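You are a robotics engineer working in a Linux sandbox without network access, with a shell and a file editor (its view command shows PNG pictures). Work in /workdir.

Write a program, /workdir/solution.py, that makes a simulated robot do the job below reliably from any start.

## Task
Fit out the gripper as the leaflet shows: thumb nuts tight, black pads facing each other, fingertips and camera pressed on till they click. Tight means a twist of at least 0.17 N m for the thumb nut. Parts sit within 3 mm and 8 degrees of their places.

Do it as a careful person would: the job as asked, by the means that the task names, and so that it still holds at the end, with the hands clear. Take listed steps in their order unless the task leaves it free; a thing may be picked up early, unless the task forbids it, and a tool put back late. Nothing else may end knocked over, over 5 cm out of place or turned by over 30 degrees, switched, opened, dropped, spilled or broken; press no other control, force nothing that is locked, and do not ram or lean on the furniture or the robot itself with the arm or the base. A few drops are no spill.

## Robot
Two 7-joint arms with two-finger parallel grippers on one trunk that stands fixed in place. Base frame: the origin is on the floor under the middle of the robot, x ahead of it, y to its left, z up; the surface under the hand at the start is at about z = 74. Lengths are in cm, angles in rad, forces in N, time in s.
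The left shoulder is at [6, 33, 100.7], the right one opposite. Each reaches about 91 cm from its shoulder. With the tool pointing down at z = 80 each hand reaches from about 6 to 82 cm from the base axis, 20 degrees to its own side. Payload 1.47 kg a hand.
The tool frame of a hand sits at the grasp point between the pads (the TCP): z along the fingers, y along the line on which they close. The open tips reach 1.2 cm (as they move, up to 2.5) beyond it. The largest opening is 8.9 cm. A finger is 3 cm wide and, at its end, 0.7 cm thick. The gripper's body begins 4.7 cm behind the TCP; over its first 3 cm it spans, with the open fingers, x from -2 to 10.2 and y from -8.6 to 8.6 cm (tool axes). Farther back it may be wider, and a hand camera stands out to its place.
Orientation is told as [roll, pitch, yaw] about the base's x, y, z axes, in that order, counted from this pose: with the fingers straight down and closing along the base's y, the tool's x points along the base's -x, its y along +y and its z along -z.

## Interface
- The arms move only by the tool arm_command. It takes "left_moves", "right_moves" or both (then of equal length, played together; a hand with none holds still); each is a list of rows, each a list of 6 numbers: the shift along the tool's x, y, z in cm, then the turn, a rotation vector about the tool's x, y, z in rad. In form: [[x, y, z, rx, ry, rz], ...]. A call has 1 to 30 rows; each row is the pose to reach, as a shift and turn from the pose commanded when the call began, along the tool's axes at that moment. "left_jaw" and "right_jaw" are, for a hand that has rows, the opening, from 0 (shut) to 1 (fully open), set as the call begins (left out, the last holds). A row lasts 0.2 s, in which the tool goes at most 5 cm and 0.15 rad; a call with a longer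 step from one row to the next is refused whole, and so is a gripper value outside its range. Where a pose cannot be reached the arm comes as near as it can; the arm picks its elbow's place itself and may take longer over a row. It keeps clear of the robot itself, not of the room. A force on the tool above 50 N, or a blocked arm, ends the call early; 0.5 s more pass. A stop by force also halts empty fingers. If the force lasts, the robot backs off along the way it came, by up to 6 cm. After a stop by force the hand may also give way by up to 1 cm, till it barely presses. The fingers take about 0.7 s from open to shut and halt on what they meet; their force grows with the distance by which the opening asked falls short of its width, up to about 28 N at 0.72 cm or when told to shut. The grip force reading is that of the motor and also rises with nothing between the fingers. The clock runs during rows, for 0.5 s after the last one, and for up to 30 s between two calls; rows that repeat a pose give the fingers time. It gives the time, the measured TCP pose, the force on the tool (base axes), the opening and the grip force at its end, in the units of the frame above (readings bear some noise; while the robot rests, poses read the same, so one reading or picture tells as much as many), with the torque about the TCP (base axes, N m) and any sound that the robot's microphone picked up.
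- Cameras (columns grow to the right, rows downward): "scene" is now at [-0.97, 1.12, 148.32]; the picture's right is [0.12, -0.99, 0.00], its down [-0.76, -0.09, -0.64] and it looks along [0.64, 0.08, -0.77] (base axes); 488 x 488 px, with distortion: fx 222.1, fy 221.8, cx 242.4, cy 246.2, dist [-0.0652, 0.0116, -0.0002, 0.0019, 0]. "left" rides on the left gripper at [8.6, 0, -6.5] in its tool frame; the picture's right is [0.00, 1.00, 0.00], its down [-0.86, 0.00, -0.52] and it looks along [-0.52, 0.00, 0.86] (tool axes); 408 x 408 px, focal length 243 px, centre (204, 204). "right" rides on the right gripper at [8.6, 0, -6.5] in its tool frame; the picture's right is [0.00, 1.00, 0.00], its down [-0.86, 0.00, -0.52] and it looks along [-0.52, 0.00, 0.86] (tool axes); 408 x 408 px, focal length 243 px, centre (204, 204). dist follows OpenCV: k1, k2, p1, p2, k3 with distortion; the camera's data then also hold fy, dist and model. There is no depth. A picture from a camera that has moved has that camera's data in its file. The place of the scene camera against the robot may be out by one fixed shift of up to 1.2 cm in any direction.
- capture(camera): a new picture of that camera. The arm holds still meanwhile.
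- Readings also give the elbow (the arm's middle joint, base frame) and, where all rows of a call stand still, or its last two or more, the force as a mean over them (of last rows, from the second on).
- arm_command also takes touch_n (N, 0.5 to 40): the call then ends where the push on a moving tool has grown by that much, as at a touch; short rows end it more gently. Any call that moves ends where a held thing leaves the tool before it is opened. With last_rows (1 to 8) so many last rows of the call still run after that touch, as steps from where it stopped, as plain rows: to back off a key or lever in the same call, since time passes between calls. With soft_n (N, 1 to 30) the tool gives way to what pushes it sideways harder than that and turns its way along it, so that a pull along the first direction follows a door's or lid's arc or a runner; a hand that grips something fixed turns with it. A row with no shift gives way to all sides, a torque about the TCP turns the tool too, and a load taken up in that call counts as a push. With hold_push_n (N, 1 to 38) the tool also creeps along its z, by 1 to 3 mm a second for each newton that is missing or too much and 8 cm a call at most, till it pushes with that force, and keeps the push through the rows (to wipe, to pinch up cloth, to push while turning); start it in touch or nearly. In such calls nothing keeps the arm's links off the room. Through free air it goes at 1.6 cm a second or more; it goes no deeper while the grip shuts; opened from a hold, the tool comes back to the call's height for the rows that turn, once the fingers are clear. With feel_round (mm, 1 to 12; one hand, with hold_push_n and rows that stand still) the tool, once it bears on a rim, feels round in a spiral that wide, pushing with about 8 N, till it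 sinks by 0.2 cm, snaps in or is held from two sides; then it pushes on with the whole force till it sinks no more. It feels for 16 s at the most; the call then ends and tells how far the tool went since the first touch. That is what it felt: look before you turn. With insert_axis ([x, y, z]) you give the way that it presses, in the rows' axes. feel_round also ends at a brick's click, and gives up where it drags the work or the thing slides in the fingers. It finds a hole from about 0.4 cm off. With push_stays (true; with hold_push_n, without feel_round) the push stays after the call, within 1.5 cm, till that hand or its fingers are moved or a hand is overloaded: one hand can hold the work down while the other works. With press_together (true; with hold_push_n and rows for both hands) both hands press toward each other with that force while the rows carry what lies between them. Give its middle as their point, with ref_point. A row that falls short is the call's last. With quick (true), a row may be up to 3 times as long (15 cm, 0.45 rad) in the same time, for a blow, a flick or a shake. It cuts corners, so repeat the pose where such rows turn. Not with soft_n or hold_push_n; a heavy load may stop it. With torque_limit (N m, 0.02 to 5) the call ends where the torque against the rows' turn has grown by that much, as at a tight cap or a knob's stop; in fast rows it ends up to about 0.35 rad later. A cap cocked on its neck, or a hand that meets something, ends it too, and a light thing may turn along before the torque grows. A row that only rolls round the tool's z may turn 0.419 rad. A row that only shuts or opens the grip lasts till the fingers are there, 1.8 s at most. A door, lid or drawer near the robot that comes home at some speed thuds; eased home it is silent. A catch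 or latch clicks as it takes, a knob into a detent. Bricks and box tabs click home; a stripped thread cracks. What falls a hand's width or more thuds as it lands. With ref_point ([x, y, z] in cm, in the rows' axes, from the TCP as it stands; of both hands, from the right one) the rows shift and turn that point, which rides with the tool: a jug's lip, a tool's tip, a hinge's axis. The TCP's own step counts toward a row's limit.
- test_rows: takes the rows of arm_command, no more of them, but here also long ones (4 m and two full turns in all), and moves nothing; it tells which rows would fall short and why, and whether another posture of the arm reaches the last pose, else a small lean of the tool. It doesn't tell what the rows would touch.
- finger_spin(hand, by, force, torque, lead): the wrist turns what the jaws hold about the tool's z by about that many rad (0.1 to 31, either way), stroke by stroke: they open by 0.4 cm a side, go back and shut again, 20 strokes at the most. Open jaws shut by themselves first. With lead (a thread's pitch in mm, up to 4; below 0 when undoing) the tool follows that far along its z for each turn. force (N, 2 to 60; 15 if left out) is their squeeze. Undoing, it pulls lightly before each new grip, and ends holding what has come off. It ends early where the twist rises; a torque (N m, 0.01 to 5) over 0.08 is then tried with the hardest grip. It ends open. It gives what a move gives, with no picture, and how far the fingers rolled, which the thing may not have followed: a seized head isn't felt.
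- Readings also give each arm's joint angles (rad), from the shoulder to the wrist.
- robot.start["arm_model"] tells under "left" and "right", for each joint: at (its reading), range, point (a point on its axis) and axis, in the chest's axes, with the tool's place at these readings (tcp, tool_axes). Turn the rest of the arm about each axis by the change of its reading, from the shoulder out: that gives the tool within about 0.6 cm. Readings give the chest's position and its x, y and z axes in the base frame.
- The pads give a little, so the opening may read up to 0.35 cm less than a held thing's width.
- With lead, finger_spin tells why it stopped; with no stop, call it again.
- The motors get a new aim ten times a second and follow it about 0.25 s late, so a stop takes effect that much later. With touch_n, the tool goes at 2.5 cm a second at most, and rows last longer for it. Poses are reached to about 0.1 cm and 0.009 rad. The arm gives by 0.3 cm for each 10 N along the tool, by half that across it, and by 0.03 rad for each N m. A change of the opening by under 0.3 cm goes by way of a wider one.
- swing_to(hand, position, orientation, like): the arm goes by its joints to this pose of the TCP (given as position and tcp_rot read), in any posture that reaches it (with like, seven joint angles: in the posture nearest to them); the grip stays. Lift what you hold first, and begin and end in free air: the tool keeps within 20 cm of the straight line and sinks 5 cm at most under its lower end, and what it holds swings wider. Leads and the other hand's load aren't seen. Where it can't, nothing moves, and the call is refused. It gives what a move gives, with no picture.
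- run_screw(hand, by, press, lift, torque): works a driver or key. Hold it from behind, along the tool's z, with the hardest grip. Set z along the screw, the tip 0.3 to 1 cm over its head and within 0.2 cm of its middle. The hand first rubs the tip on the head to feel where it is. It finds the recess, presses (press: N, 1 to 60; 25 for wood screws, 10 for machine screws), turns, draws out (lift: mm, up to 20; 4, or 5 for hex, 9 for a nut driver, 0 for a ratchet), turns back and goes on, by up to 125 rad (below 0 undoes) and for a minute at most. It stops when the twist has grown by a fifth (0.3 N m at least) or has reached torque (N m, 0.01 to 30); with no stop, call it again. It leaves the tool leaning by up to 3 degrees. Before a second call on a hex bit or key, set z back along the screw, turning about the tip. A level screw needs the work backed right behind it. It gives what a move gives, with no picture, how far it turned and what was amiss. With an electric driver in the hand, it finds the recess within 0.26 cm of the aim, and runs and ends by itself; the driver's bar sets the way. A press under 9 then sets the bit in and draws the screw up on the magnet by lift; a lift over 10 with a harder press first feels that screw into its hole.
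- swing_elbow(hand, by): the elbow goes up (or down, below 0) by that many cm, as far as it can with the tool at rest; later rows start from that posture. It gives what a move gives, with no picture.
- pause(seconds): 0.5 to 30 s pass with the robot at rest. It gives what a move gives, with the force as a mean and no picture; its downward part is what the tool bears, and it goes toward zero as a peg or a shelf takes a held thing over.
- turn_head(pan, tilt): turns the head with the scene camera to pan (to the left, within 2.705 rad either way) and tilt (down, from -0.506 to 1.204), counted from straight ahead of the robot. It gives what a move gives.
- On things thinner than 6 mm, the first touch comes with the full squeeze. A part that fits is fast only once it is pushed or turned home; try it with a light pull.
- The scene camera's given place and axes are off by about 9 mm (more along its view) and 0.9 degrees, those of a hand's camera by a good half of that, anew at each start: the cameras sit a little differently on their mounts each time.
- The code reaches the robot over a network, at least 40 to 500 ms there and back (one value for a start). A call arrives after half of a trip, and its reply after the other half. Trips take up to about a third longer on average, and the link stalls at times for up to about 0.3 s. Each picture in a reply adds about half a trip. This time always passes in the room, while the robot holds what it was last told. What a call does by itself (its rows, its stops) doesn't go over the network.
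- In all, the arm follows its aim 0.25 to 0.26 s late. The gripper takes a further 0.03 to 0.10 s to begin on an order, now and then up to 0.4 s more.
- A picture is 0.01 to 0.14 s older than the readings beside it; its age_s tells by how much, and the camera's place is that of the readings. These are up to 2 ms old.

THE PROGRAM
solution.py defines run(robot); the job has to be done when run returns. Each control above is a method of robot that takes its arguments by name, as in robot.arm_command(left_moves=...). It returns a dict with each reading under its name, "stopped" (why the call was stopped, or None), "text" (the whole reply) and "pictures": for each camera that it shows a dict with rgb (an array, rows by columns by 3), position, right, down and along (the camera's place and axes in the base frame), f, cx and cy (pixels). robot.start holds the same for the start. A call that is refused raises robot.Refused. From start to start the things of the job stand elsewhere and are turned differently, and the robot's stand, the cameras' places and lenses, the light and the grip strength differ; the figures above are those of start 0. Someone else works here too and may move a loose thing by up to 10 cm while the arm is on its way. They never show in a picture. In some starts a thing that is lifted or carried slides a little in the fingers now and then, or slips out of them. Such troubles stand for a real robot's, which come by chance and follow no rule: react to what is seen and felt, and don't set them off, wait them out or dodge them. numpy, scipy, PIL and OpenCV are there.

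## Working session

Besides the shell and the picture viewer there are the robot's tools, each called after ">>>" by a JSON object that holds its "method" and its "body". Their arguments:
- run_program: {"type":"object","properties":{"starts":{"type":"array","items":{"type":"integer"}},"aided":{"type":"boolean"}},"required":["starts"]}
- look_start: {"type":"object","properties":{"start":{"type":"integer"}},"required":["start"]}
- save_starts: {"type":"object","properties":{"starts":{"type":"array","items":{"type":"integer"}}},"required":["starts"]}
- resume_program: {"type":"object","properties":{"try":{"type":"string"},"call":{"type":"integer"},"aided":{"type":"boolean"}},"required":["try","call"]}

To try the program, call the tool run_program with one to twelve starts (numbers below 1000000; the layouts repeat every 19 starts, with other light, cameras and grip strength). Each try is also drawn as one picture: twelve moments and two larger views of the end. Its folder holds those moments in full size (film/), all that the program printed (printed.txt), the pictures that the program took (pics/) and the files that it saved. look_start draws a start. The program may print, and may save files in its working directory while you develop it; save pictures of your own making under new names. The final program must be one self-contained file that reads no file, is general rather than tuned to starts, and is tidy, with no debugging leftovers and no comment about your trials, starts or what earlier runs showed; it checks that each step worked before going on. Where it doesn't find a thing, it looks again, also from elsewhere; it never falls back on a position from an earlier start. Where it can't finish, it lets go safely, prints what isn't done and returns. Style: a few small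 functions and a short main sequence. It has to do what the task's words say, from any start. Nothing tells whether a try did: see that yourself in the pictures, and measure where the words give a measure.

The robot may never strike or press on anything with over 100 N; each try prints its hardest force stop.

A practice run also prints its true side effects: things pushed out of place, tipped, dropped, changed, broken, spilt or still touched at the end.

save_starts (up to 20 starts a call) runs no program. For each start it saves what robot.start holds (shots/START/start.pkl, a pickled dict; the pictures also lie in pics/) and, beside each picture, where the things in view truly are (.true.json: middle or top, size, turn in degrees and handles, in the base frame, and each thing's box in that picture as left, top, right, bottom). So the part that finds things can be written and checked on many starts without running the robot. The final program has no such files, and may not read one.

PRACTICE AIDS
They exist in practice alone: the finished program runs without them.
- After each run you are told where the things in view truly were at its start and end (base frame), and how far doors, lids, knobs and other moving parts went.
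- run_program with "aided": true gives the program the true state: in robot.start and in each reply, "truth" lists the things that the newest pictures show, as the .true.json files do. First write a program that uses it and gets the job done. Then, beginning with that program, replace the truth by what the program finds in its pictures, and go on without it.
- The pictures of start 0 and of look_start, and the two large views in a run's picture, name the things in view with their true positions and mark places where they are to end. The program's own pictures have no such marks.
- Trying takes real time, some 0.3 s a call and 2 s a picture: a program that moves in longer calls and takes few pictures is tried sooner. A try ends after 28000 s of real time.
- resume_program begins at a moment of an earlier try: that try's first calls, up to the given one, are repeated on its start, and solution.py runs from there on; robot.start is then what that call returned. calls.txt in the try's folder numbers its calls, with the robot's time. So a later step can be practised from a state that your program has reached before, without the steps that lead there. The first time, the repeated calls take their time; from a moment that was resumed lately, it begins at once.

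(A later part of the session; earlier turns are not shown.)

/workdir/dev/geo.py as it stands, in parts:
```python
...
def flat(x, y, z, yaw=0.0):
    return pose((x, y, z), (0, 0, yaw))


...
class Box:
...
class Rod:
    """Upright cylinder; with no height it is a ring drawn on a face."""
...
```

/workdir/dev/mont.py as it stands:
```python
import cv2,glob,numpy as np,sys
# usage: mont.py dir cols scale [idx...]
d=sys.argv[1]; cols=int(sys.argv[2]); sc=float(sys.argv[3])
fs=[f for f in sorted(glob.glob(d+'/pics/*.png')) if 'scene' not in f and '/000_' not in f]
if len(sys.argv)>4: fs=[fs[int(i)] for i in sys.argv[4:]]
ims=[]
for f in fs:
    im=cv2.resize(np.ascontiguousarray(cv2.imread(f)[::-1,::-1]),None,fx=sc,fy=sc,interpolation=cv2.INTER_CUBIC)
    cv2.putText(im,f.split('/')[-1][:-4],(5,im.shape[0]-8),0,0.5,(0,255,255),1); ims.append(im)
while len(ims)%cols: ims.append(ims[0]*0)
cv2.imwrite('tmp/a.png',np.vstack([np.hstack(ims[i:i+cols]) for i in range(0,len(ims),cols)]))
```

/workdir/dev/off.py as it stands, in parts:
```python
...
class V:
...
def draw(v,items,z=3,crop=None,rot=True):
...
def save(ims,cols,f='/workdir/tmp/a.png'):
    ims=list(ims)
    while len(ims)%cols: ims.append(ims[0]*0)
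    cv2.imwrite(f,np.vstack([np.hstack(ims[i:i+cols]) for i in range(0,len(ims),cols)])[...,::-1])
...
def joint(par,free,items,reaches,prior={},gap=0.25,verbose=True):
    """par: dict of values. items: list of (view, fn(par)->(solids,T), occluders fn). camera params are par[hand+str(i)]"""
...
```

```bash
cd /workdir; head -22 runs/006_start16/printed.txt | cut -c1-420; python3 dev/mont.py runs/006_start16 4 1.0 0 2 4 6 8 9 10 11 1 3 5 7
```

```text
None [0.682, -0.264, -0.251, 2.164, -0.068, 1.236, -2.679] [4.77, 35.7, 130.2] 0.9 ['right_joint angles: [1.405, -0.559, -0.822, 2.119, -0.403, 1.436, -2.419]', 'right_elbow: [7.88, -46.07, 127.47]', 'chest position: [-0.0, -0.0, 100.7]', 'chest axes: [[1.0, 0.0, 0.0], [0.0, 1.0, 0.0], [0.0, 0.0, 1.0]]', 'head pan, tilt: [0.03, 0.892]']
None [0.675, -0.356, -0.276, 2.138, -0.098, 1.347, -2.704] [2.62, -37.45, 130.16] 2.4 ['right_elbow: [2.62, -37.45, 130.16]', 'right hand out of reach, approached as far as the arm can: row 1', 'chest position: [-0.0, 0.01, 100.7]', 'chest axes: [[1.0, 0.0, 0.0], [0.0, 1.0, 0.0], [0.0, 0.0, 1.0]]', 'head pan, tilt: [0.03, 0.892]']
width 8.89 8.86 0.0
width 5 5.0 0.1
width 2.4 2.39 0.0
width 0 0.0 22.1
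width 8.89 8.87 0.2
width 5 5.02 0.0
width 2.4 2.39 0.1
width 0 0.01 22.5
   err [ 0.12 -0.19  0.02] [0.003 0.002 0.   ]
   err [-0.07  0.08  0.01] [-0.005   0.002  -0.0022]
   err [-0.07  0.08  0.02] [ 0.004  -0.007  -0.0012]
   end [ 0.   -0.07 -0.05] [-0.003  0.002  0.007]
stand right 4.8 -2.08 [0.506, 0.752, 0.007, 1.189, -0.005, 1.197, 2.087] [26.91, -21.5, 118.64]
stand right 10.3 -1.84 [0.239, 0.67, 0.204, 1.545, 0.346, 0.81, 1.735] [27.56, -26.69, 120.81]
stand right 2.0 -0.66 [0.407, 0.939, 0.232, 0.888, -0.19, 1.335, 0.735] [30.12, -21.38, 114.11]
stand right 2.5 1.01 [0.325, 0.932, 0.485, 0.962, -0.4, 1.326, -0.838] [30.18, -22.46, 114.14]
stand right 16.4 2.35 [0.058, 0.59, 0.663, 1.794, -0.948, 0.717, -1.874] [25.58, -28.5, 122.71]
stand right 5.5 2.59 [0.094, 0.86, 0.763, 1.216, -0.579, 1.281, -2.304] [30.07, -27.34, 116.86]
   err [ 0.12  0.15 -0.07] [ 0.002 -0.002 -0.   ]
   err [ 0.01 -0.05  0.04] [ 0.003 -0.    -0.   ]
```

View /workdir/tmp/a.png

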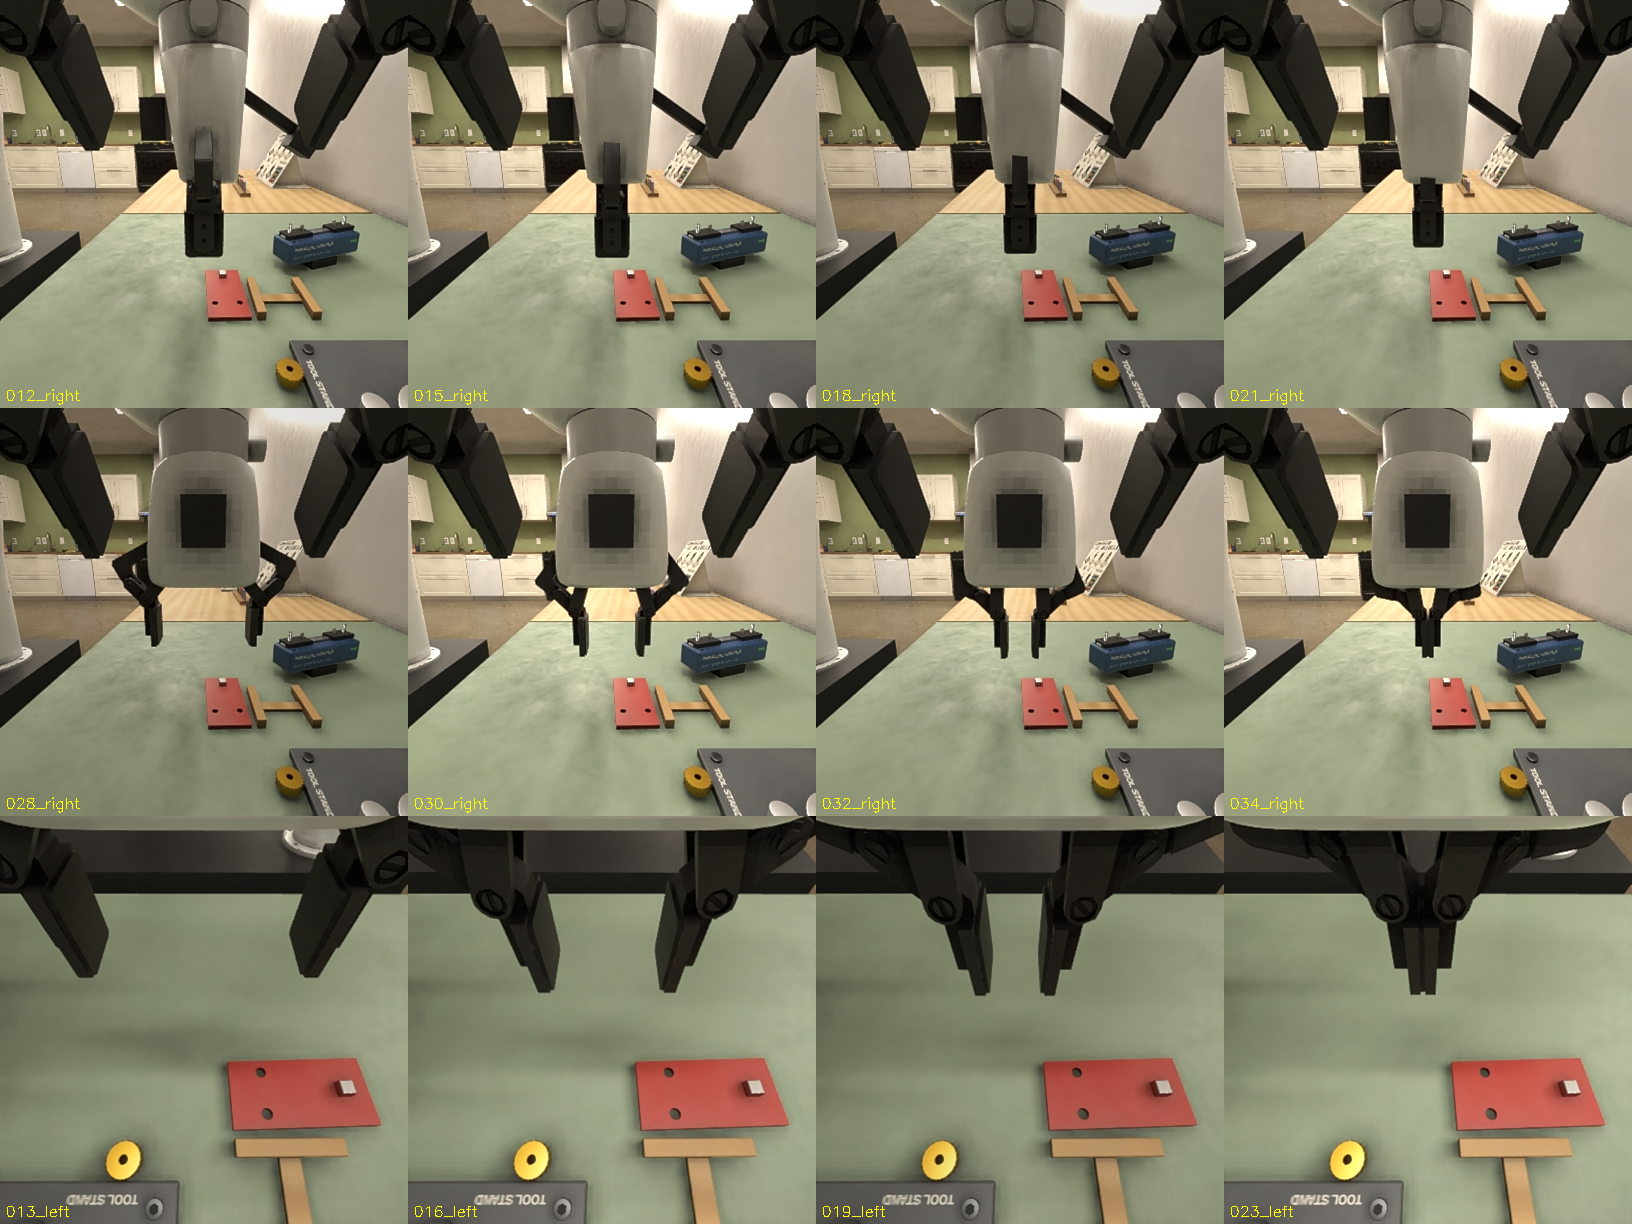

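```bash
cd /workdir/dev; cat > f3.py <<'E'
from off import *
def ls(run,h): return [f for f in sorted(glob.glob(f'/workdir/runs/{run}/pics/*_{h}.png')) if '/000' not in f]
L=[V(f) for f in ls('005_start16','left')]; R=[V(f) for f in ls('006_start16','right')]
def stand(p):
    S=[Box((p['bx0'],p['bx1']),(-p['by'],p['by']),(0,p['bz']),0.08),Rod(0,0,p['r1'],(p['bz'],p['z1']),0.03),Rod(0,0,2.4,(p['z1'],p['z2']),seen=False),Rod(0,0,p['r3'],(p['z2'],p['z3']),0.05),
       Rod(p['px'],0,p['pr'],(p['bz'],p['z3']),0.05),Rod(0,p['py'],p['pinr'],(p['z3'],p['pinz']),0.1),Rod(0,-p['py'],p['pinr'],(p['z3'],p['pinz']),0.1)]
    return S,flat(p['x'],p['y'],74,p['yaw'])
def at(p,n): return flat(p[n+'x'],p[n+'y'],74,p[n+'a'])
def plate(p): return [Box((p['p0'],p['p1']),(-p['pw'],p['pw']),(0,p['pt']),0.05),Rod(0,p['ph'],p['phr'],(p['pt'],p['pt'])),Rod(0,-p['ph'],p['phr'],(p['pt'],p['pt'])),
    Box((p['ps']-p['psw'],p['ps']+p['psw']),(-p['psv'],p['psv']),(p['pt'],p['psz']),0.08)],at(p,'P')
def body(p):
    S=[Box((-p['bw'],p['bw']),(-p['bl'],p['bl']),(p['b0'],p['b1']),0.4),Box((-p['nw'],p['nw']),(-p['nl'],p['nl']),(0,p['b0']),0.05),Box((-p['rw'],p['rw']),(-p['c0'],p['c0']),(p['b1'],p['rz']),0.03)]
    for s in (1,-1):
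        S+=[Box((-p['cw'],p['cw']),sorted((s*p['c0'],s*p['c1'])),(p['b1'],p['cz']),0.05),Rod(0,s*p['dy'],p['dr'],(p['cz'],p['dz']),.08),Rod(0,s*p['sy'],p['sr'],(p['cz'],p['sz']),.08)]
    return S,at(p,'B')
def rest(p): return [Box((-p['e1'],-p['e0']),(-p['el'],p['el']),(0,p['ez']),.03),Box((p['e0'],p['e1']),(-p['el'],p['el']),(0,p['ez']),.03),Box((-p['e0'],p['e0']),(-p['ew'],p['ew']),(0,p['eh']),.03)],at(p,'E')
def tip(p): return [Box((p['t0'],p['t1']),(-p['tw'],p['tw']),(0,p['tz']),.08),Box((p['t2'],p['t0']),(-p['tv'],p['tv']),(p['tz0'],p['tz1']),.02)],at(p,'T')
def cam(p): return [Box((-p['kl'],p['kl']),(-p['kw'],p['kw']),(0,p['kz']),.25),Box((-p['gl'],p['gl']),(-p['gw'],p['gw']),(p['kz'],p['kz']+.02))]+[Rod(s*p['lx'],0,p['lr'],(p['kz']+.03,p['kz']+.03)) for s in (1,-1)],at(p,'K')
def nut(p): return [Rod(0,0,p['ur'],(0,p['uz']),.05),Rod(0,0,p['uh'],(p['uz'],p['uz']))],at(p,'N')
def finger(p): return [Box((p['f0'],p['f1']),(-p['fw'],p['fw']),(0,p['fz']),.04),Box((p['f1'],p['f2']),(-p['fw'],p['fw']),(0,p['fh']),.04),Box((p['g0'],p['g1']),(-p['fv'],p['fv']),(p['fh'],p['ft']),.04),
     Rod(p['h0'],0,p['hr'],(p['fz'],p['fz'])),Rod(p['h1'],0,p['hr'],(p['fz'],p['fz']))],at(p,'F')
par=pickle.load(open('/workdir/tmp/par.pkl','rb'))
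cams=[h+str(i) for h in('left','right') for i in range(6)]
sv=[(v,stand) for v in L[:6]+R[8:14]]
joint(par,cams[6:],sv[6:],[12,10,8,6,4,3],verbose=False)
joint(par,list(par),sv,[3,2,1.5,1.5])
D=np.radians
G={}
G['plate']=(plate,dict(Px=51.1-.11,Py=20.2-3.1,Pa=D(-88),p0=-8.9,p1=2.7,pw=2.8,pt=.6,ph=1.7,phr=.43,ps=-6.6,psw=.5,psv=.5,psz=1.6),L[6:11]+[L[2]])
G['body']=(body,dict(Bx=68.9,By=30.3,Ba=D(-70),bw=2.5,bl=8,b0=1.8,b1=5.6,nw=2,nl=3,rw=.5,rz=5.9,cw=1.5,c0=2.4,c1=7.4,cz=6.4,dy=3.7,dr=.3,dz=7.4,sy=6.3,sr=.3,sz=8.3),L[11:18])
G['rest']=(rest,dict(Ex=58.8,Ey=18.5,Ea=0,e0=2.9,e1=4.1,el=4,ez=1.4,ew=.8,eh=.6),L[6:11]+[L[2]])
G['tip']=(tip,dict(Tx=52.9,Ty=-7.4,Ta=D(24),t0=-.75,t1=.95,tw=1.3,tz=2.8,t2=-.95,tv=1.2,tz0=.1,tz1=2.7),R[14:19])
G['cam']=(cam,dict(Kx=44.7,Ky=-12.2,Ka=D(-38),kl=2.2,kw=1.5,kz=2.8,gl=1.95,gw=1.2,lx=.95,lr=.6),R[19:24])
G['nut']=(nut,dict(Nx=64.7,Ny=-13.5,Na=0,ur=1.18,uz=1.4,uh=.3),R[24:27]+R[8:10])
G['finger']=(finger,dict(Fx=57.3,Fy=-29.8,Fa=D(-76+180),f0=-3.1,f1=1.9,f2=3.1,fw=1.1,fz=.8,fh=6.1,g0=2.2,g1=2.8,fv=.7,ft=7.3,h0=.7,h1=-1.9,hr=.33),R[27:34])
if __name__=='__main__':
  ims=[]
  for n in sys.argv[1:]:
    fn,d,vs=G[n]; par.update(d); print(n)
    it=[(v,fn) for v in vs]
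    joint(par,list(d)[:3],it,[6,4],gap=.15,verbose=False)
    joint(par,list(d),it,[5,4,3,2,2,1.5,1.5],gap=.15,prior={k:(par[k],.005 if k in('p1','h1','t1') else .5) for k in d})
    ims+=[draw(v,[fn(par)],1.6 if n in('body','plate','rest') else 3,400) for v in vs[:8]]
  save(ims,4)
  pickle.dump(par,open('/workdir/tmp/par2.pkl','wb'))
E
time python3 f3.py plate body rest
```

```text
n 6849 median |e| 0.204 inl 0.72
x=66.7638(0.005)  y=1.6323(0.003)  yaw=-0.0008(0.001)  bx0=-9.4920(0.013)  bx1=4.9755(0.008)  by=8.9971(0.012)  bz=0.9007(0.012)  r1=3.5949(0.006)  z1=1.5414(0.012)  z2=3.0042(0.016)  r3=3.1454(0.005)  z3=3.9464(0.009)  px=-6.6064(0.011)  pr=0.8847(0.004)  py=1.6940(0.005)  pinr=0.3915(0.003)  pinz=6.0080(0.014)  left2=-0.3548(0.026)  left1=0.3382(0.011)  left0=-0.2098(0.010)  left3=-0.0033(0.000)  left4=-0.0019(0.000)  left5=0.0013(0.001)  right0=0.1735(0.012)  right1=-0.2693(0.013)  right2=-0.2745(0.024)  right3=-0.0155(0.001)  right4=-0.0027(0.001)  right5=0.0041(0.001)
plate
n 2019 median |e| 0.214 inl 0.65
Px=51.1469(0.002)  Py=17.2331(0.006)  Pa=-1.5436(0.000)  p0=-8.9059(0.008)  p1=2.7016(0.005)  pw=2.8119(0.002)  pt=0.6067(0.005)  ph=1.7065(0.008)  phr=0.4028(0.007)  ps=-6.7017(0.008)  psw=0.5548(0.005)  psv=0.5902(0.007)  psz=1.5724(0.011)
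body
n 4359 median |e| 0.189 inl 0.79
Bx=68.8181(0.002)  By=30.4167(0.002)  Ba=-1.2215(0.000)  bw=2.4473(0.003)  bl=7.9365(0.004)  b0=1.7755(0.006)  b1=5.6700(0.005)  nw=1.8917(0.011)  nl=2.9981(0.015)  rw=0.6342(0.003)  rz=6.1655(0.004)  cw=1.3852(0.003)  c0=2.4153(0.004)  c1=7.4698(0.004)  cz=6.6632(0.003)  dy=3.6986(0.005)  dr=0.2973(0.005)  dz=7.6304(0.009)  sy=6.2998(0.005)  sr=0.2754(0.004)  sz=8.3078(0.009)
rest
n 2645 median |e| 0.182 inl 0.81
Ex=58.7514(0.002)  Ey=18.6319(0.002)  Ea=-0.0006(0.000)  e0=2.9152(0.002)  e1=4.0984(0.002)  el=3.9627(0.004)  ez=1.3085(0.004)  ew=0.7914(0.002)  eh=0.5676(0.006)
real	0m8.980s
user	0m9.317s
sys	0m0.377s
```

View /workdir/tmp/a.png

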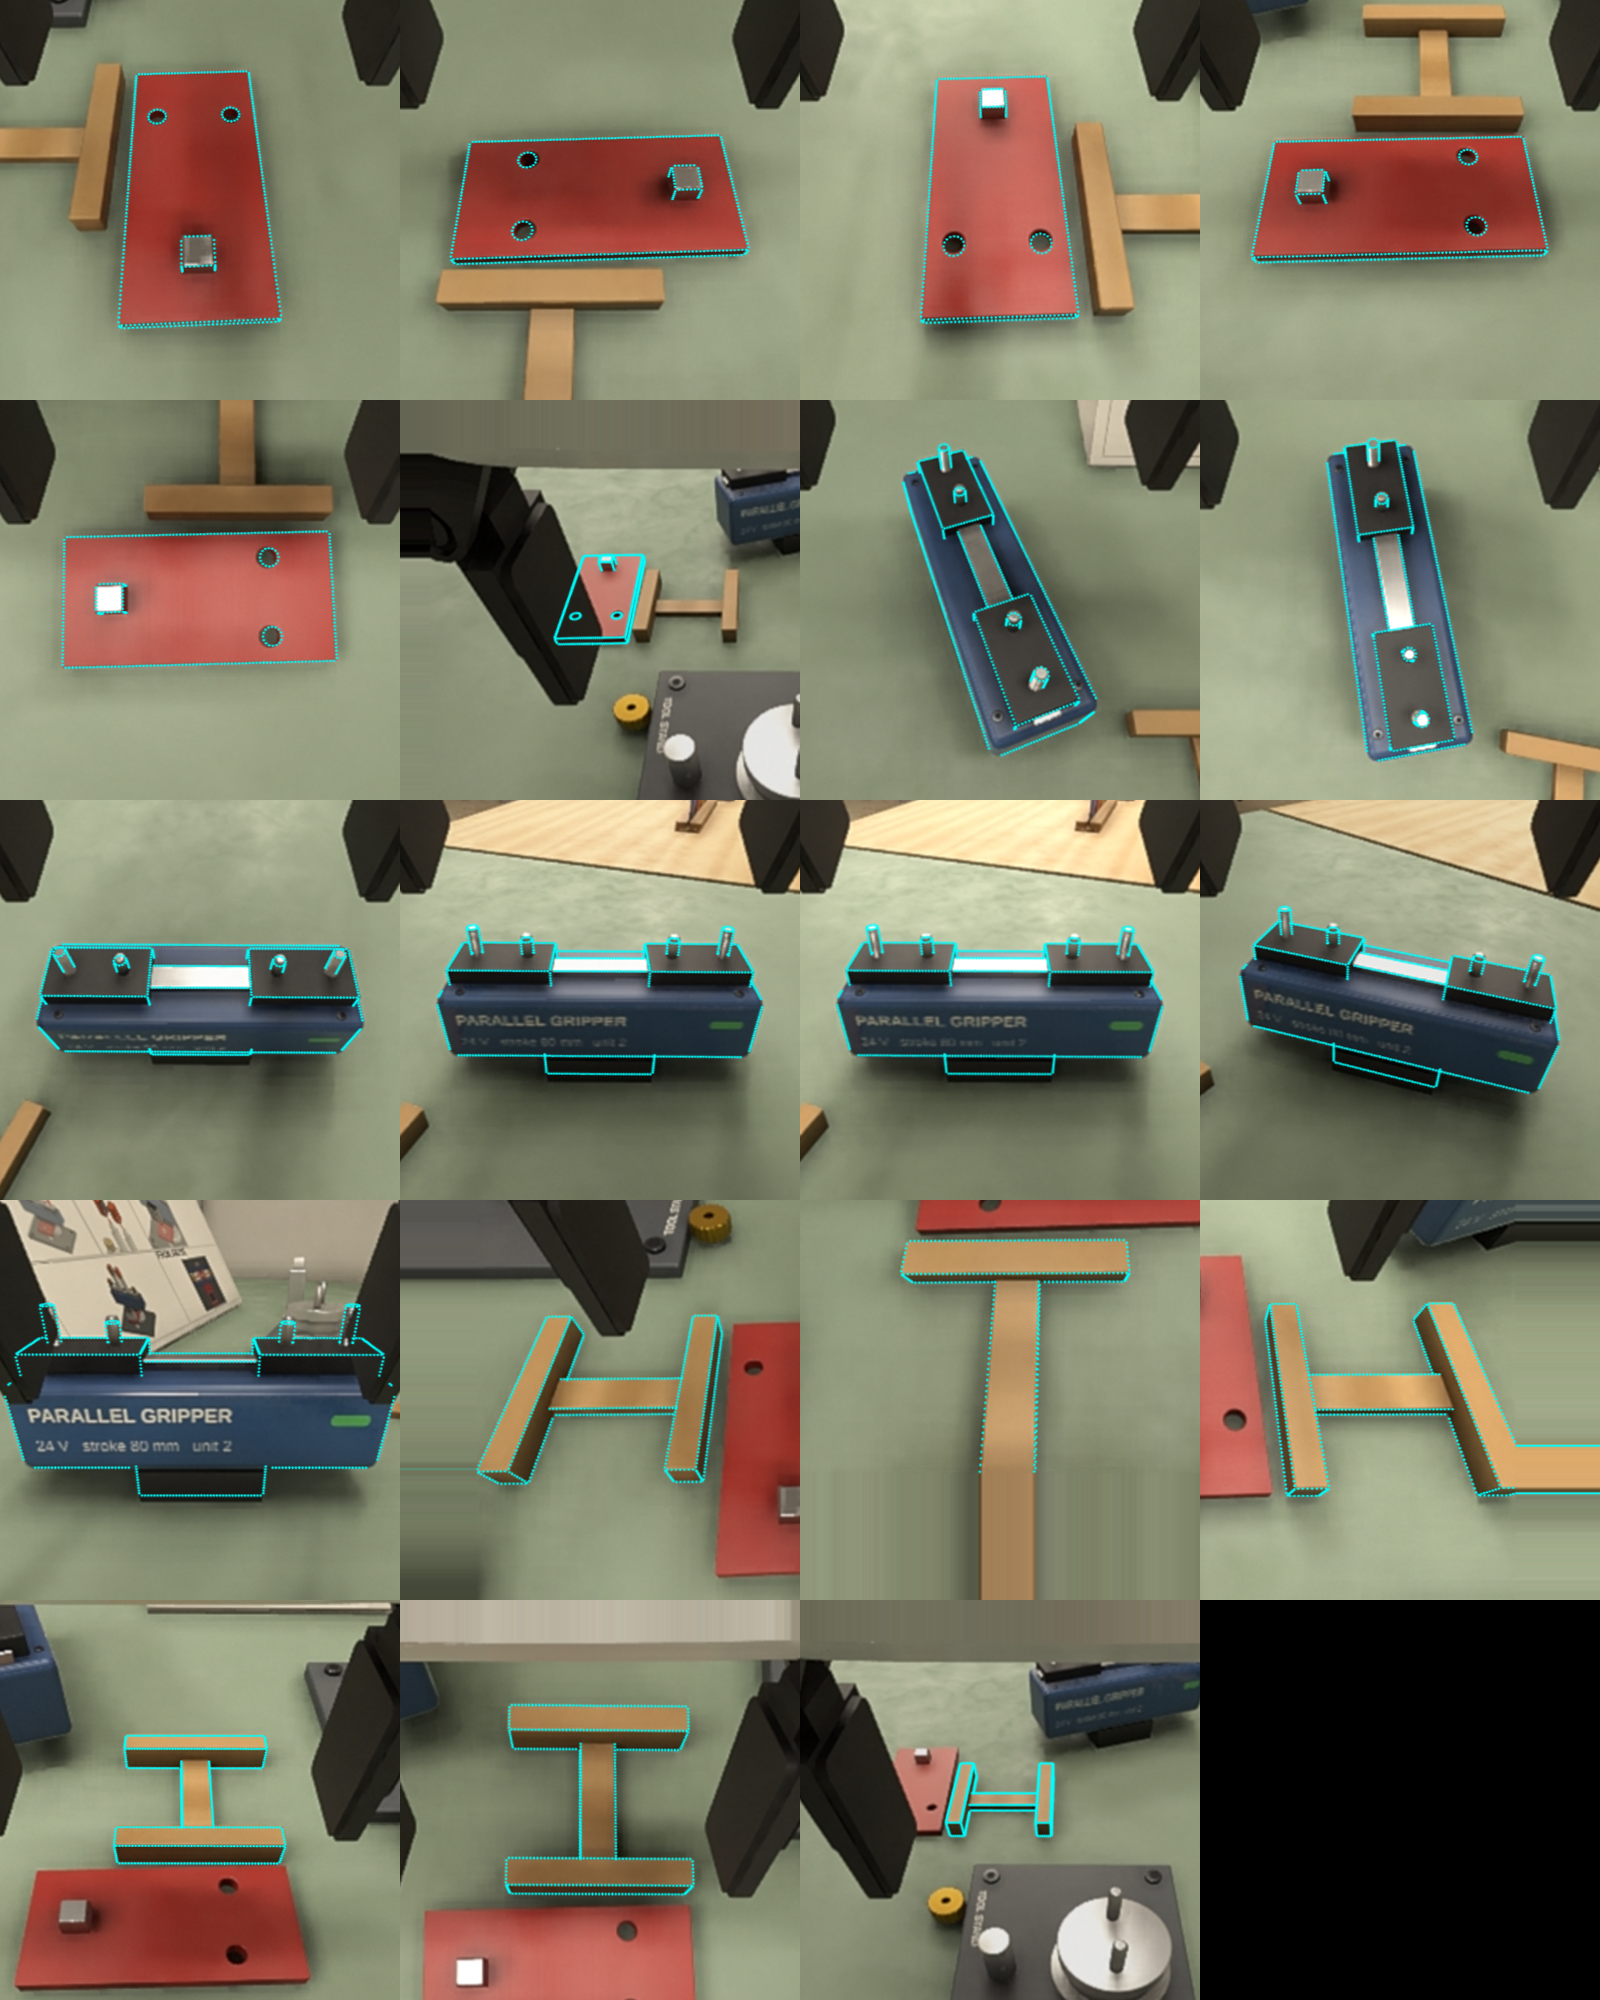

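```bash
cd /workdir/dev; cat > f4.py <<'E'
from f3 import *
import off
base=dict(par); base.update(bx0=-9.5,bx1=5,by=9,bz=.9,r1=3.6,z1=1.55,z2=3,r3=3.15,z3=4,px=-6.6,pr=.9,py=1.7,pinr=.4,pinz=6.05)
for gam in (1,1.5,2.2):
  for v in L+R:
    x=(v.rgb.astype(np.float32)/255)**gam; m=x.mean(2,keepdims=True)
    v.lab=cv2.GaussianBlur((m*.577+1.3*(x-m))*100/gam/.45**(gam-1),(0,0),.6)
  print('gamma',gam)
  for h,vs in (('left',L[:6]),('right',R[8:14])):
    p=dict(base); c=[h+str(i) for i in range(6)]
    joint(p,['x','y','yaw','bx0','by','bz','z3','r3','pr','fk']+c,[(v,stand) for v in vs],[3,2,1.5,1.5])
    if gam==1:
      for v in vs:
        q=dict(p); joint(q,['x','y','yaw',h+'2'],[(v,stand)],[2,1.5,1.5],verbose=False); print('   ',[round(q[k]-p[k],3) for k in ['x','y','yaw',h+'2']])
E
python3 f4.py; python3 f3.py tip cam nut finger | tail -12
```

```text
n 6849 median |e| 0.204 inl 0.72
x=66.7638(0.005)  y=1.6323(0.003)  yaw=-0.0008(0.001)  bx0=-9.4920(0.013)  bx1=4.9755(0.008)  by=8.9971(0.012)  bz=0.9007(0.012)  r1=3.5949(0.006)  z1=1.5414(0.012)  z2=3.0042(0.016)  r3=3.1454(0.005)  z3=3.9464(0.009)  px=-6.6064(0.011)  pr=0.8847(0.004)  py=1.6940(0.005)  pinr=0.3915(0.003)  pinz=6.0080(0.014)  left2=-0.3548(0.026)  left1=0.3382(0.011)  left0=-0.2098(0.010)  left3=-0.0033(0.000)  left4=-0.0019(0.000)  left5=0.0013(0.001)  right0=0.1735(0.012)  right1=-0.2693(0.013)  right2=-0.2745(0.024)  right3=-0.0155(0.001)  right4=-0.0027(0.001)  right5=0.0041(0.001)
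gamma 1
n 3374 median |e| 0.156 inl 0.85
x=66.7577(0.004)  y=1.6408(0.004)  yaw=0.0010(0.001)  bx0=-9.5090(0.006)  by=9.0234(0.005)  bz=0.8646(0.010)  z3=3.9498(0.010)  r3=3.1441(0.003)  pr=0.8822(0.004)  fk=-0.0020(0.001)  left0=-0.2258(0.012)  left1=0.3635(0.012)  left2=-0.3338(0.030)  left3=-0.0018(0.001)  left4=-0.0011(0.001)  left5=-0.0003(0.001)
    [np.float64(-0.008), np.float64(-0.006), np.float64(-0.001), np.float64(-0.017)]
    [np.float64(0.0), np.float64(-0.001), np.float64(0.0), np.float64(0.019)]
    [np.float64(0.004), np.float64(0.002), np.float64(-0.0), np.float64(0.006)]
    [np.float64(-0.007), np.float64(0.009), np.float64(-0.0), np.float64(-0.013)]
    [np.float64(0.013), np.float64(-0.006), np.float64(-0.001), np.float64(0.02)]
    [np.float64(0.001), np.float64(0.006), np.float64(-0.0), np.float64(-0.012)]
n 3511 median |e| 0.204 inl 0.76
x=66.8870(0.003)  y=1.5039(0.003)  yaw=-0.0002(0.001)  bx0=-9.4999(0.006)  by=9.0088(0.005)  bz=0.9023(0.008)  z3=3.9469(0.008)  r3=3.1474(0.004)  pr=0.8949(0.004)  fk=0.0081(0.001)  right0=0.0482(0.014)  right1=-0.3603(0.010)  right2=-0.5340(0.020)  right3=-0.0165(0.000)  right4=-0.0029(0.001)  right5=0.0038(0.001)
    [np.float64(-0.045), np.float64(-0.125), np.float64(0.001), np.float64(-0.178)]
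    [np.float64(0.001), np.float64(-0.01), np.float64(-0.0), np.float64(-0.007)]
    [np.float64(-0.018), np.float64(0.031), np.float64(0.002), np.float64(0.035)]
    [np.float64(0.005), np.float64(-0.001), np.float64(0.001), np.float64(0.02)]
    [np.float64(0.022), np.float64(-0.002), np.float64(0.001), np.float64(0.0)]
    [np.float64(-0.01), np.float64(-0.001), np.float64(-0.0), np.float64(-0.024)]
gamma 1.5
n 3366 median |e| 0.155 inl 0.85
x=66.7627(0.004)  y=1.6438(0.004)  yaw=0.0013(0.001)  bx0=-9.5182(0.006)  by=9.0294(0.005)  bz=0.8678(0.010)  z3=3.9524(0.010)  r3=3.1425(0.003)  pr=0.8766(0.005)  fk=-0.0022(0.002)  left0=-0.2258(0.013)  left1=0.3660(0.012)  left2=-0.3433(0.031)  left3=-0.0017(0.001)  left4=-0.0010(0.001)  left5=-0.0005(0.001)
n 3513 median |e| 0.197 inl 0.76
x=66.8901(0.003)  y=1.5047(0.003)  yaw=-0.0002(0.001)  bx0=-9.5050(0.006)  by=9.0099(0.005)  bz=0.9095(0.008)  z3=3.9530(0.008)  r3=3.1457(0.004)  pr=0.8918(0.005)  fk=0.0080(0.001)  right0=0.0490(0.014)  right1=-0.3529(0.011)  right2=-0.5406(0.021)  right3=-0.0163(0.000)  right4=-0.0029(0.001)  right5=0.0037(0.001)
gamma 2.2
n 3360 median |e| 0.149 inl 0.86
x=66.7662(0.004)  y=1.6474(0.004)  yaw=0.0016(0.001)  bx0=-9.5267(0.006)  by=9.0331(0.006)  bz=0.8715(0.011)  z3=3.9524(0.010)  r3=3.1395(0.003)  pr=0.8664(0.005)  fk=-0.0019(0.002)  left0=-0.2273(0.013)  left1=0.3670(0.012)  left2=-0.3590(0.033)  left3=-0.0017(0.001)  left4=-0.0009(0.001)  left5=-0.0008(0.001)
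n 3512 median |e| 0.197 inl 0.75
x=66.8942(0.003)  y=1.5049(0.004)  yaw=-0.0005(0.001)  bx0=-9.5135(0.007)  by=9.0151(0.006)  bz=0.9237(0.009)  z3=3.9653(0.008)  r3=3.1444(0.004)  pr=0.8858(0.005)  fk=0.0072(0.001)  right0=0.0505(0.015)  right1=-0.3383(0.012)  right2=-0.5464(0.024)  right3=-0.0159(0.001)  right4=-0.0030(0.001)  right5=0.0038(0.001)
tip
n 601 median |e| 0.344 inl 0.58
Tx=52.9026(0.006)  Ty=-7.5029(0.005)  Ta=0.3440(0.004)  t0=-0.7322(0.011)  t1=0.9500(0.005)  tw=1.2795(0.003)  tz=2.9279(0.009)  t2=-0.8563(0.013)  tv=1.2934(0.067)  tz0=0.1000(0.500)  tz1=2.6712(0.027)
cam
n 1363 median |e| 0.312 inl 0.63
Kx=44.6865(0.003)  Ky=-12.1669(0.003)  Ka=-0.6603(0.002)  kl=2.2313(0.007)  kw=1.5094(0.004)  kz=2.8124(0.004)  gl=1.9404(0.004)  gw=1.1347(0.003)  lx=1.0149(0.009)  lr=0.6138(0.006)
nut
n 315 median |e| 0.424 inl 0.54
Nx=64.6146(0.007)  Ny=-13.4876(0.008)  Na=0.1879(0.500)  ur=1.1741(0.005)  uz=1.4441(0.009)  uh=0.2786(0.011)
finger
n 2074 median |e| 0.318 inl 0.64
Fx=57.2764(0.005)  Fy=-29.8528(0.017)  Fa=1.8125(0.001)  f0=-3.1167(0.019)  f1=1.9141(0.018)  f2=3.0661(0.018)  fw=1.0796(0.003)  fz=0.7724(0.008)  fh=5.9093(0.008)  g0=2.1984(0.019)  g1=2.8197(0.020)  fv=0.6812(0.006)  ft=7.3980(0.008)  h0=0.6756(0.027)  h1=-1.9000(0.005)  hr=0.2821(0.011)
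```

View /workdir/tmp/a.png

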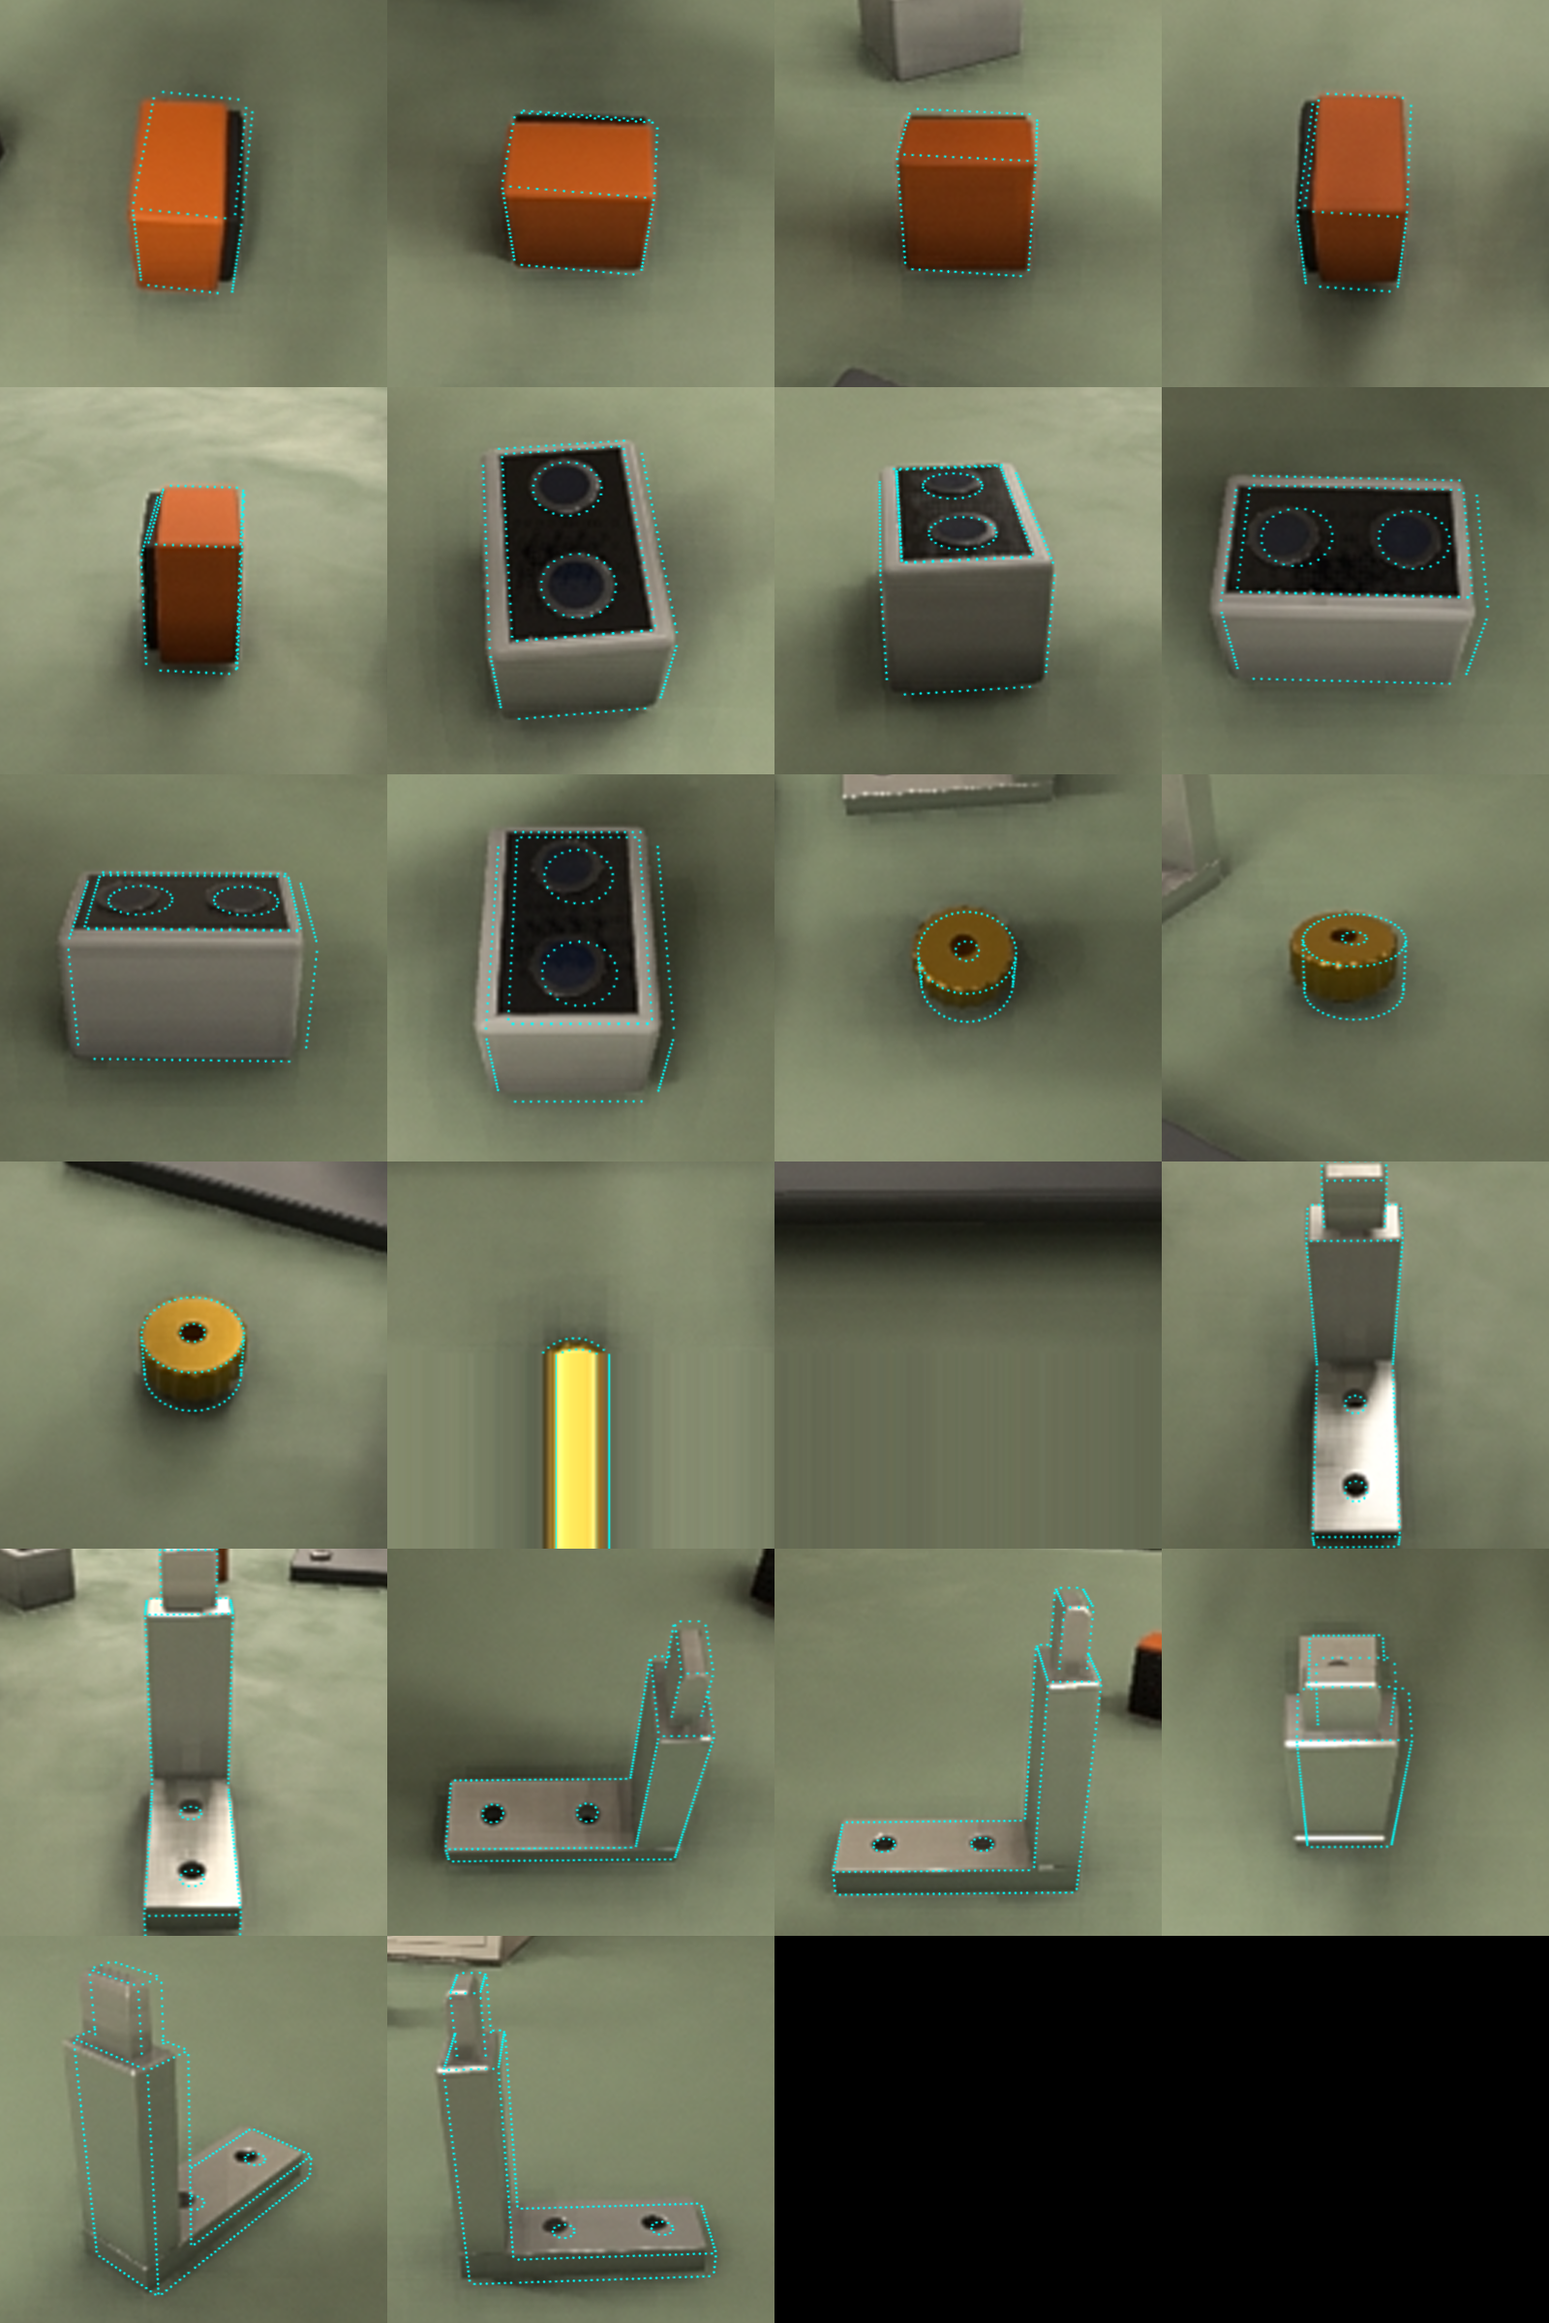

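```bash
cd /workdir/dev; cat > f5.py <<'E'
from f3 import *
base=dict(par); base.update(bx0=-9.5,bx1=5,by=9,bz=.9,r1=3.6,z1=1.55,z2=3,r3=3.15,z3=3.95,px=-6.6,pr=.9,py=1.7,pinr=.4,pinz=6.05)
h='right'; vs=R[8:14]; c=[h+str(i) for i in range(6)]
p=dict(base)
joint(p,['x','y','yaw']+c,[(v,stand) for v in vs],[10,8,6,6,5,4,4,3,3,2,1.5,1.5])
for v in vs:
    q=dict(p); joint(q,['x','y','yaw',h+'2'],[(v,stand)],[4,3,2,1.5,1.5],verbose=False); print('   ',[round(float(q[k]-p[k]),3) for k in ['x','y','yaw',h+'2']])
q=dict(p); joint(q,['x','y','yaw','fk']+c,[(v,stand) for v in vs],[3,2,1.5,1.5])
it=[(v,stand) for v in vs]; fr=['x','y','yaw']+c
for n in ('tip','cam','nut','finger'):
    fn,d,vs=G[n]; p.update(d); print(n); i2=[(v,fn) for v in vs]
    joint(p,list(d)[:3],i2,[6,4],gap=.15,verbose=False)
    joint(p,list(d),i2,[5,4,3,2,2,1.5,1.5],gap=.15,prior={k:(p[k],.005 if k in('p1','h1','t1') else .5) for k in d})
    it+=i2; fr+=list(d)
joint(p,fr,it,[3,2,1.5,1.5],gap=.15,prior={k:(p[k],.005 if k in('p1','h1','t1') else .5) for k in fr})
pickle.dump(p,open('/workdir/tmp/par3.pkl','wb'))
ims=[]
for n,k in (('tip',(0,1,4)),('cam',(0,2,4)),('nut',(0,1,2)),('finger',(1,3,5))):
    fn,d,vs=G[n]; ims+=[draw(vs[i],[fn(p)],3,330) for i in k]
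save(ims,4)
E
python3 f5.py
```

```text
n 6849 median |e| 0.204 inl 0.72
x=66.7638(0.005)  y=1.6323(0.003)  yaw=-0.0008(0.001)  bx0=-9.4920(0.013)  bx1=4.9755(0.008)  by=8.9971(0.012)  bz=0.9007(0.012)  r1=3.5949(0.006)  z1=1.5414(0.012)  z2=3.0042(0.016)  r3=3.1454(0.005)  z3=3.9464(0.009)  px=-6.6064(0.011)  pr=0.8847(0.004)  py=1.6940(0.005)  pinr=0.3915(0.003)  pinz=6.0080(0.014)  left2=-0.3548(0.026)  left1=0.3382(0.011)  left0=-0.2098(0.010)  left3=-0.0033(0.000)  left4=-0.0019(0.000)  left5=0.0013(0.001)  right0=0.1735(0.012)  right1=-0.2693(0.013)  right2=-0.2745(0.024)  right3=-0.0155(0.001)  right4=-0.0027(0.001)  right5=0.0041(0.001)
n 3507 median |e| 0.198 inl 0.74
x=66.8851(0.002)  y=1.5034(0.003)  yaw=-0.0026(0.001)  right0=0.0869(0.014)  right1=-0.3419(0.009)  right2=-0.3574(0.004)  right3=-0.0155(0.000)  right4=-0.0046(0.001)  right5=0.0060(0.001)
    [-0.045, -0.139, -0.0, -0.181]
    [-0.009, -0.02, -0.001, -0.058]
    [-0.016, 0.023, 0.002, 0.037]
    [0.007, -0.002, 0.0, 0.021]
    [0.039, -0.001, 0.0, -0.008]
    [-0.007, -0.006, -0.001, -0.012]
n 3508 median |e| 0.195 inl 0.77
x=66.8868(0.002)  y=1.5069(0.003)  yaw=-0.0001(0.001)  fk=0.0068(0.001)  right0=0.0455(0.013)  right1=-0.3459(0.008)  right2=-0.5034(0.017)  right3=-0.0158(0.000)  right4=-0.0028(0.001)  right5=0.0038(0.001)
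tip
n 516 median |e| 0.141 inl 0.79
Tx=52.9162(0.006)  Ty=-7.4252(0.004)  Ta=0.4213(0.003)  t0=-0.7482(0.022)  t1=0.9500(0.005)  tw=1.2845(0.003)  tz=2.7579(0.009)  t2=-0.9127(0.007)  tv=1.2000(0.016)  tz0=0.3116(0.056)  tz1=2.6286(0.009)
cam
n 1353 median |e| 0.201 inl 0.75
Kx=44.8134(0.002)  Ky=-12.1501(0.002)  Ka=-0.6612(0.001)  kl=2.2133(0.003)  kw=1.5090(0.002)  kz=2.8064(0.003)  gl=1.9396(0.003)  gw=1.1304(0.002)  lx=1.0519(0.007)  lr=0.5871(0.005)
nut
n 315 median |e| 0.302 inl 0.63
Nx=64.7382(0.006)  Ny=-13.4748(0.006)  Na=-0.2806(0.500)  ur=1.1809(0.005)  uz=1.3835(0.007)  uh=0.2778(0.009)
finger
n 2089 median |e| 0.219 inl 0.77
Fx=57.3643(0.003)  Fy=-29.7054(0.012)  Fa=1.8101(0.001)  f0=-3.1329(0.014)  f1=1.9003(0.013)  f2=3.0395(0.013)  fw=1.0988(0.002)  fz=0.7838(0.004)  fh=5.8599(0.007)  g0=2.1900(0.014)  g1=2.7448(0.015)  fv=0.6952(0.006)  ft=7.3342(0.007)  h0=0.6895(0.016)  h1=-1.9000(0.005)  hr=0.3018(0.006)
n 10172 median |e| 0.2 inl 0.75
x=66.8843(0.001)  y=1.5037(0.002)  yaw=-0.0030(0.001)  right0=0.0979(0.005)  right1=-0.3423(0.005)  right2=-0.3570(0.003)  right3=-0.0155(0.000)  right4=-0.0050(0.000)  right5=0.0062(0.001)  Tx=52.9189(0.005)  Ty=-7.4268(0.004)  Ta=0.4170(0.003)  t0=-0.7350(0.023)  t1=0.9500(0.005)  tw=1.2833(0.003)  tz=2.7668(0.010)  t2=-0.9186(0.007)  tv=1.2030(0.019)  tz0=0.3213(0.060)  tz1=2.6252(0.010)  Kx=44.8175(0.002)  Ky=-12.1504(0.002)  Ka=-0.6620(0.001)  kl=2.2120(0.003)  kw=1.5103(0.003)  kz=2.8073(0.004)  gl=1.9397(0.003)  gw=1.1313(0.002)  lx=1.0484(0.007)  lr=0.5862(0.005)  Nx=64.7317(0.006)  Ny=-13.4765(0.006)  Na=-0.2806(0.500)  ur=1.1858(0.005)  uz=1.3817(0.007)  uh=0.2799(0.009)  Fx=57.3643(0.004)  Fy=-29.7158(0.012)  Fa=1.8093(0.001)  f0=-3.1239(0.014)  f1=1.9080(0.013)  f2=3.0539(0.013)  fw=1.0982(0.002)  fz=0.7821(0.005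)  fh=5.8605(0.008)  g0=2.1949(0.014)  g1=2.7574(0.015)  fv=0.6938(0.006)  ft=7.3376(0.008)  h0=0.6940(0.017)  h1=-1.9000(0.005)  hr=0.2990(0.006)
```

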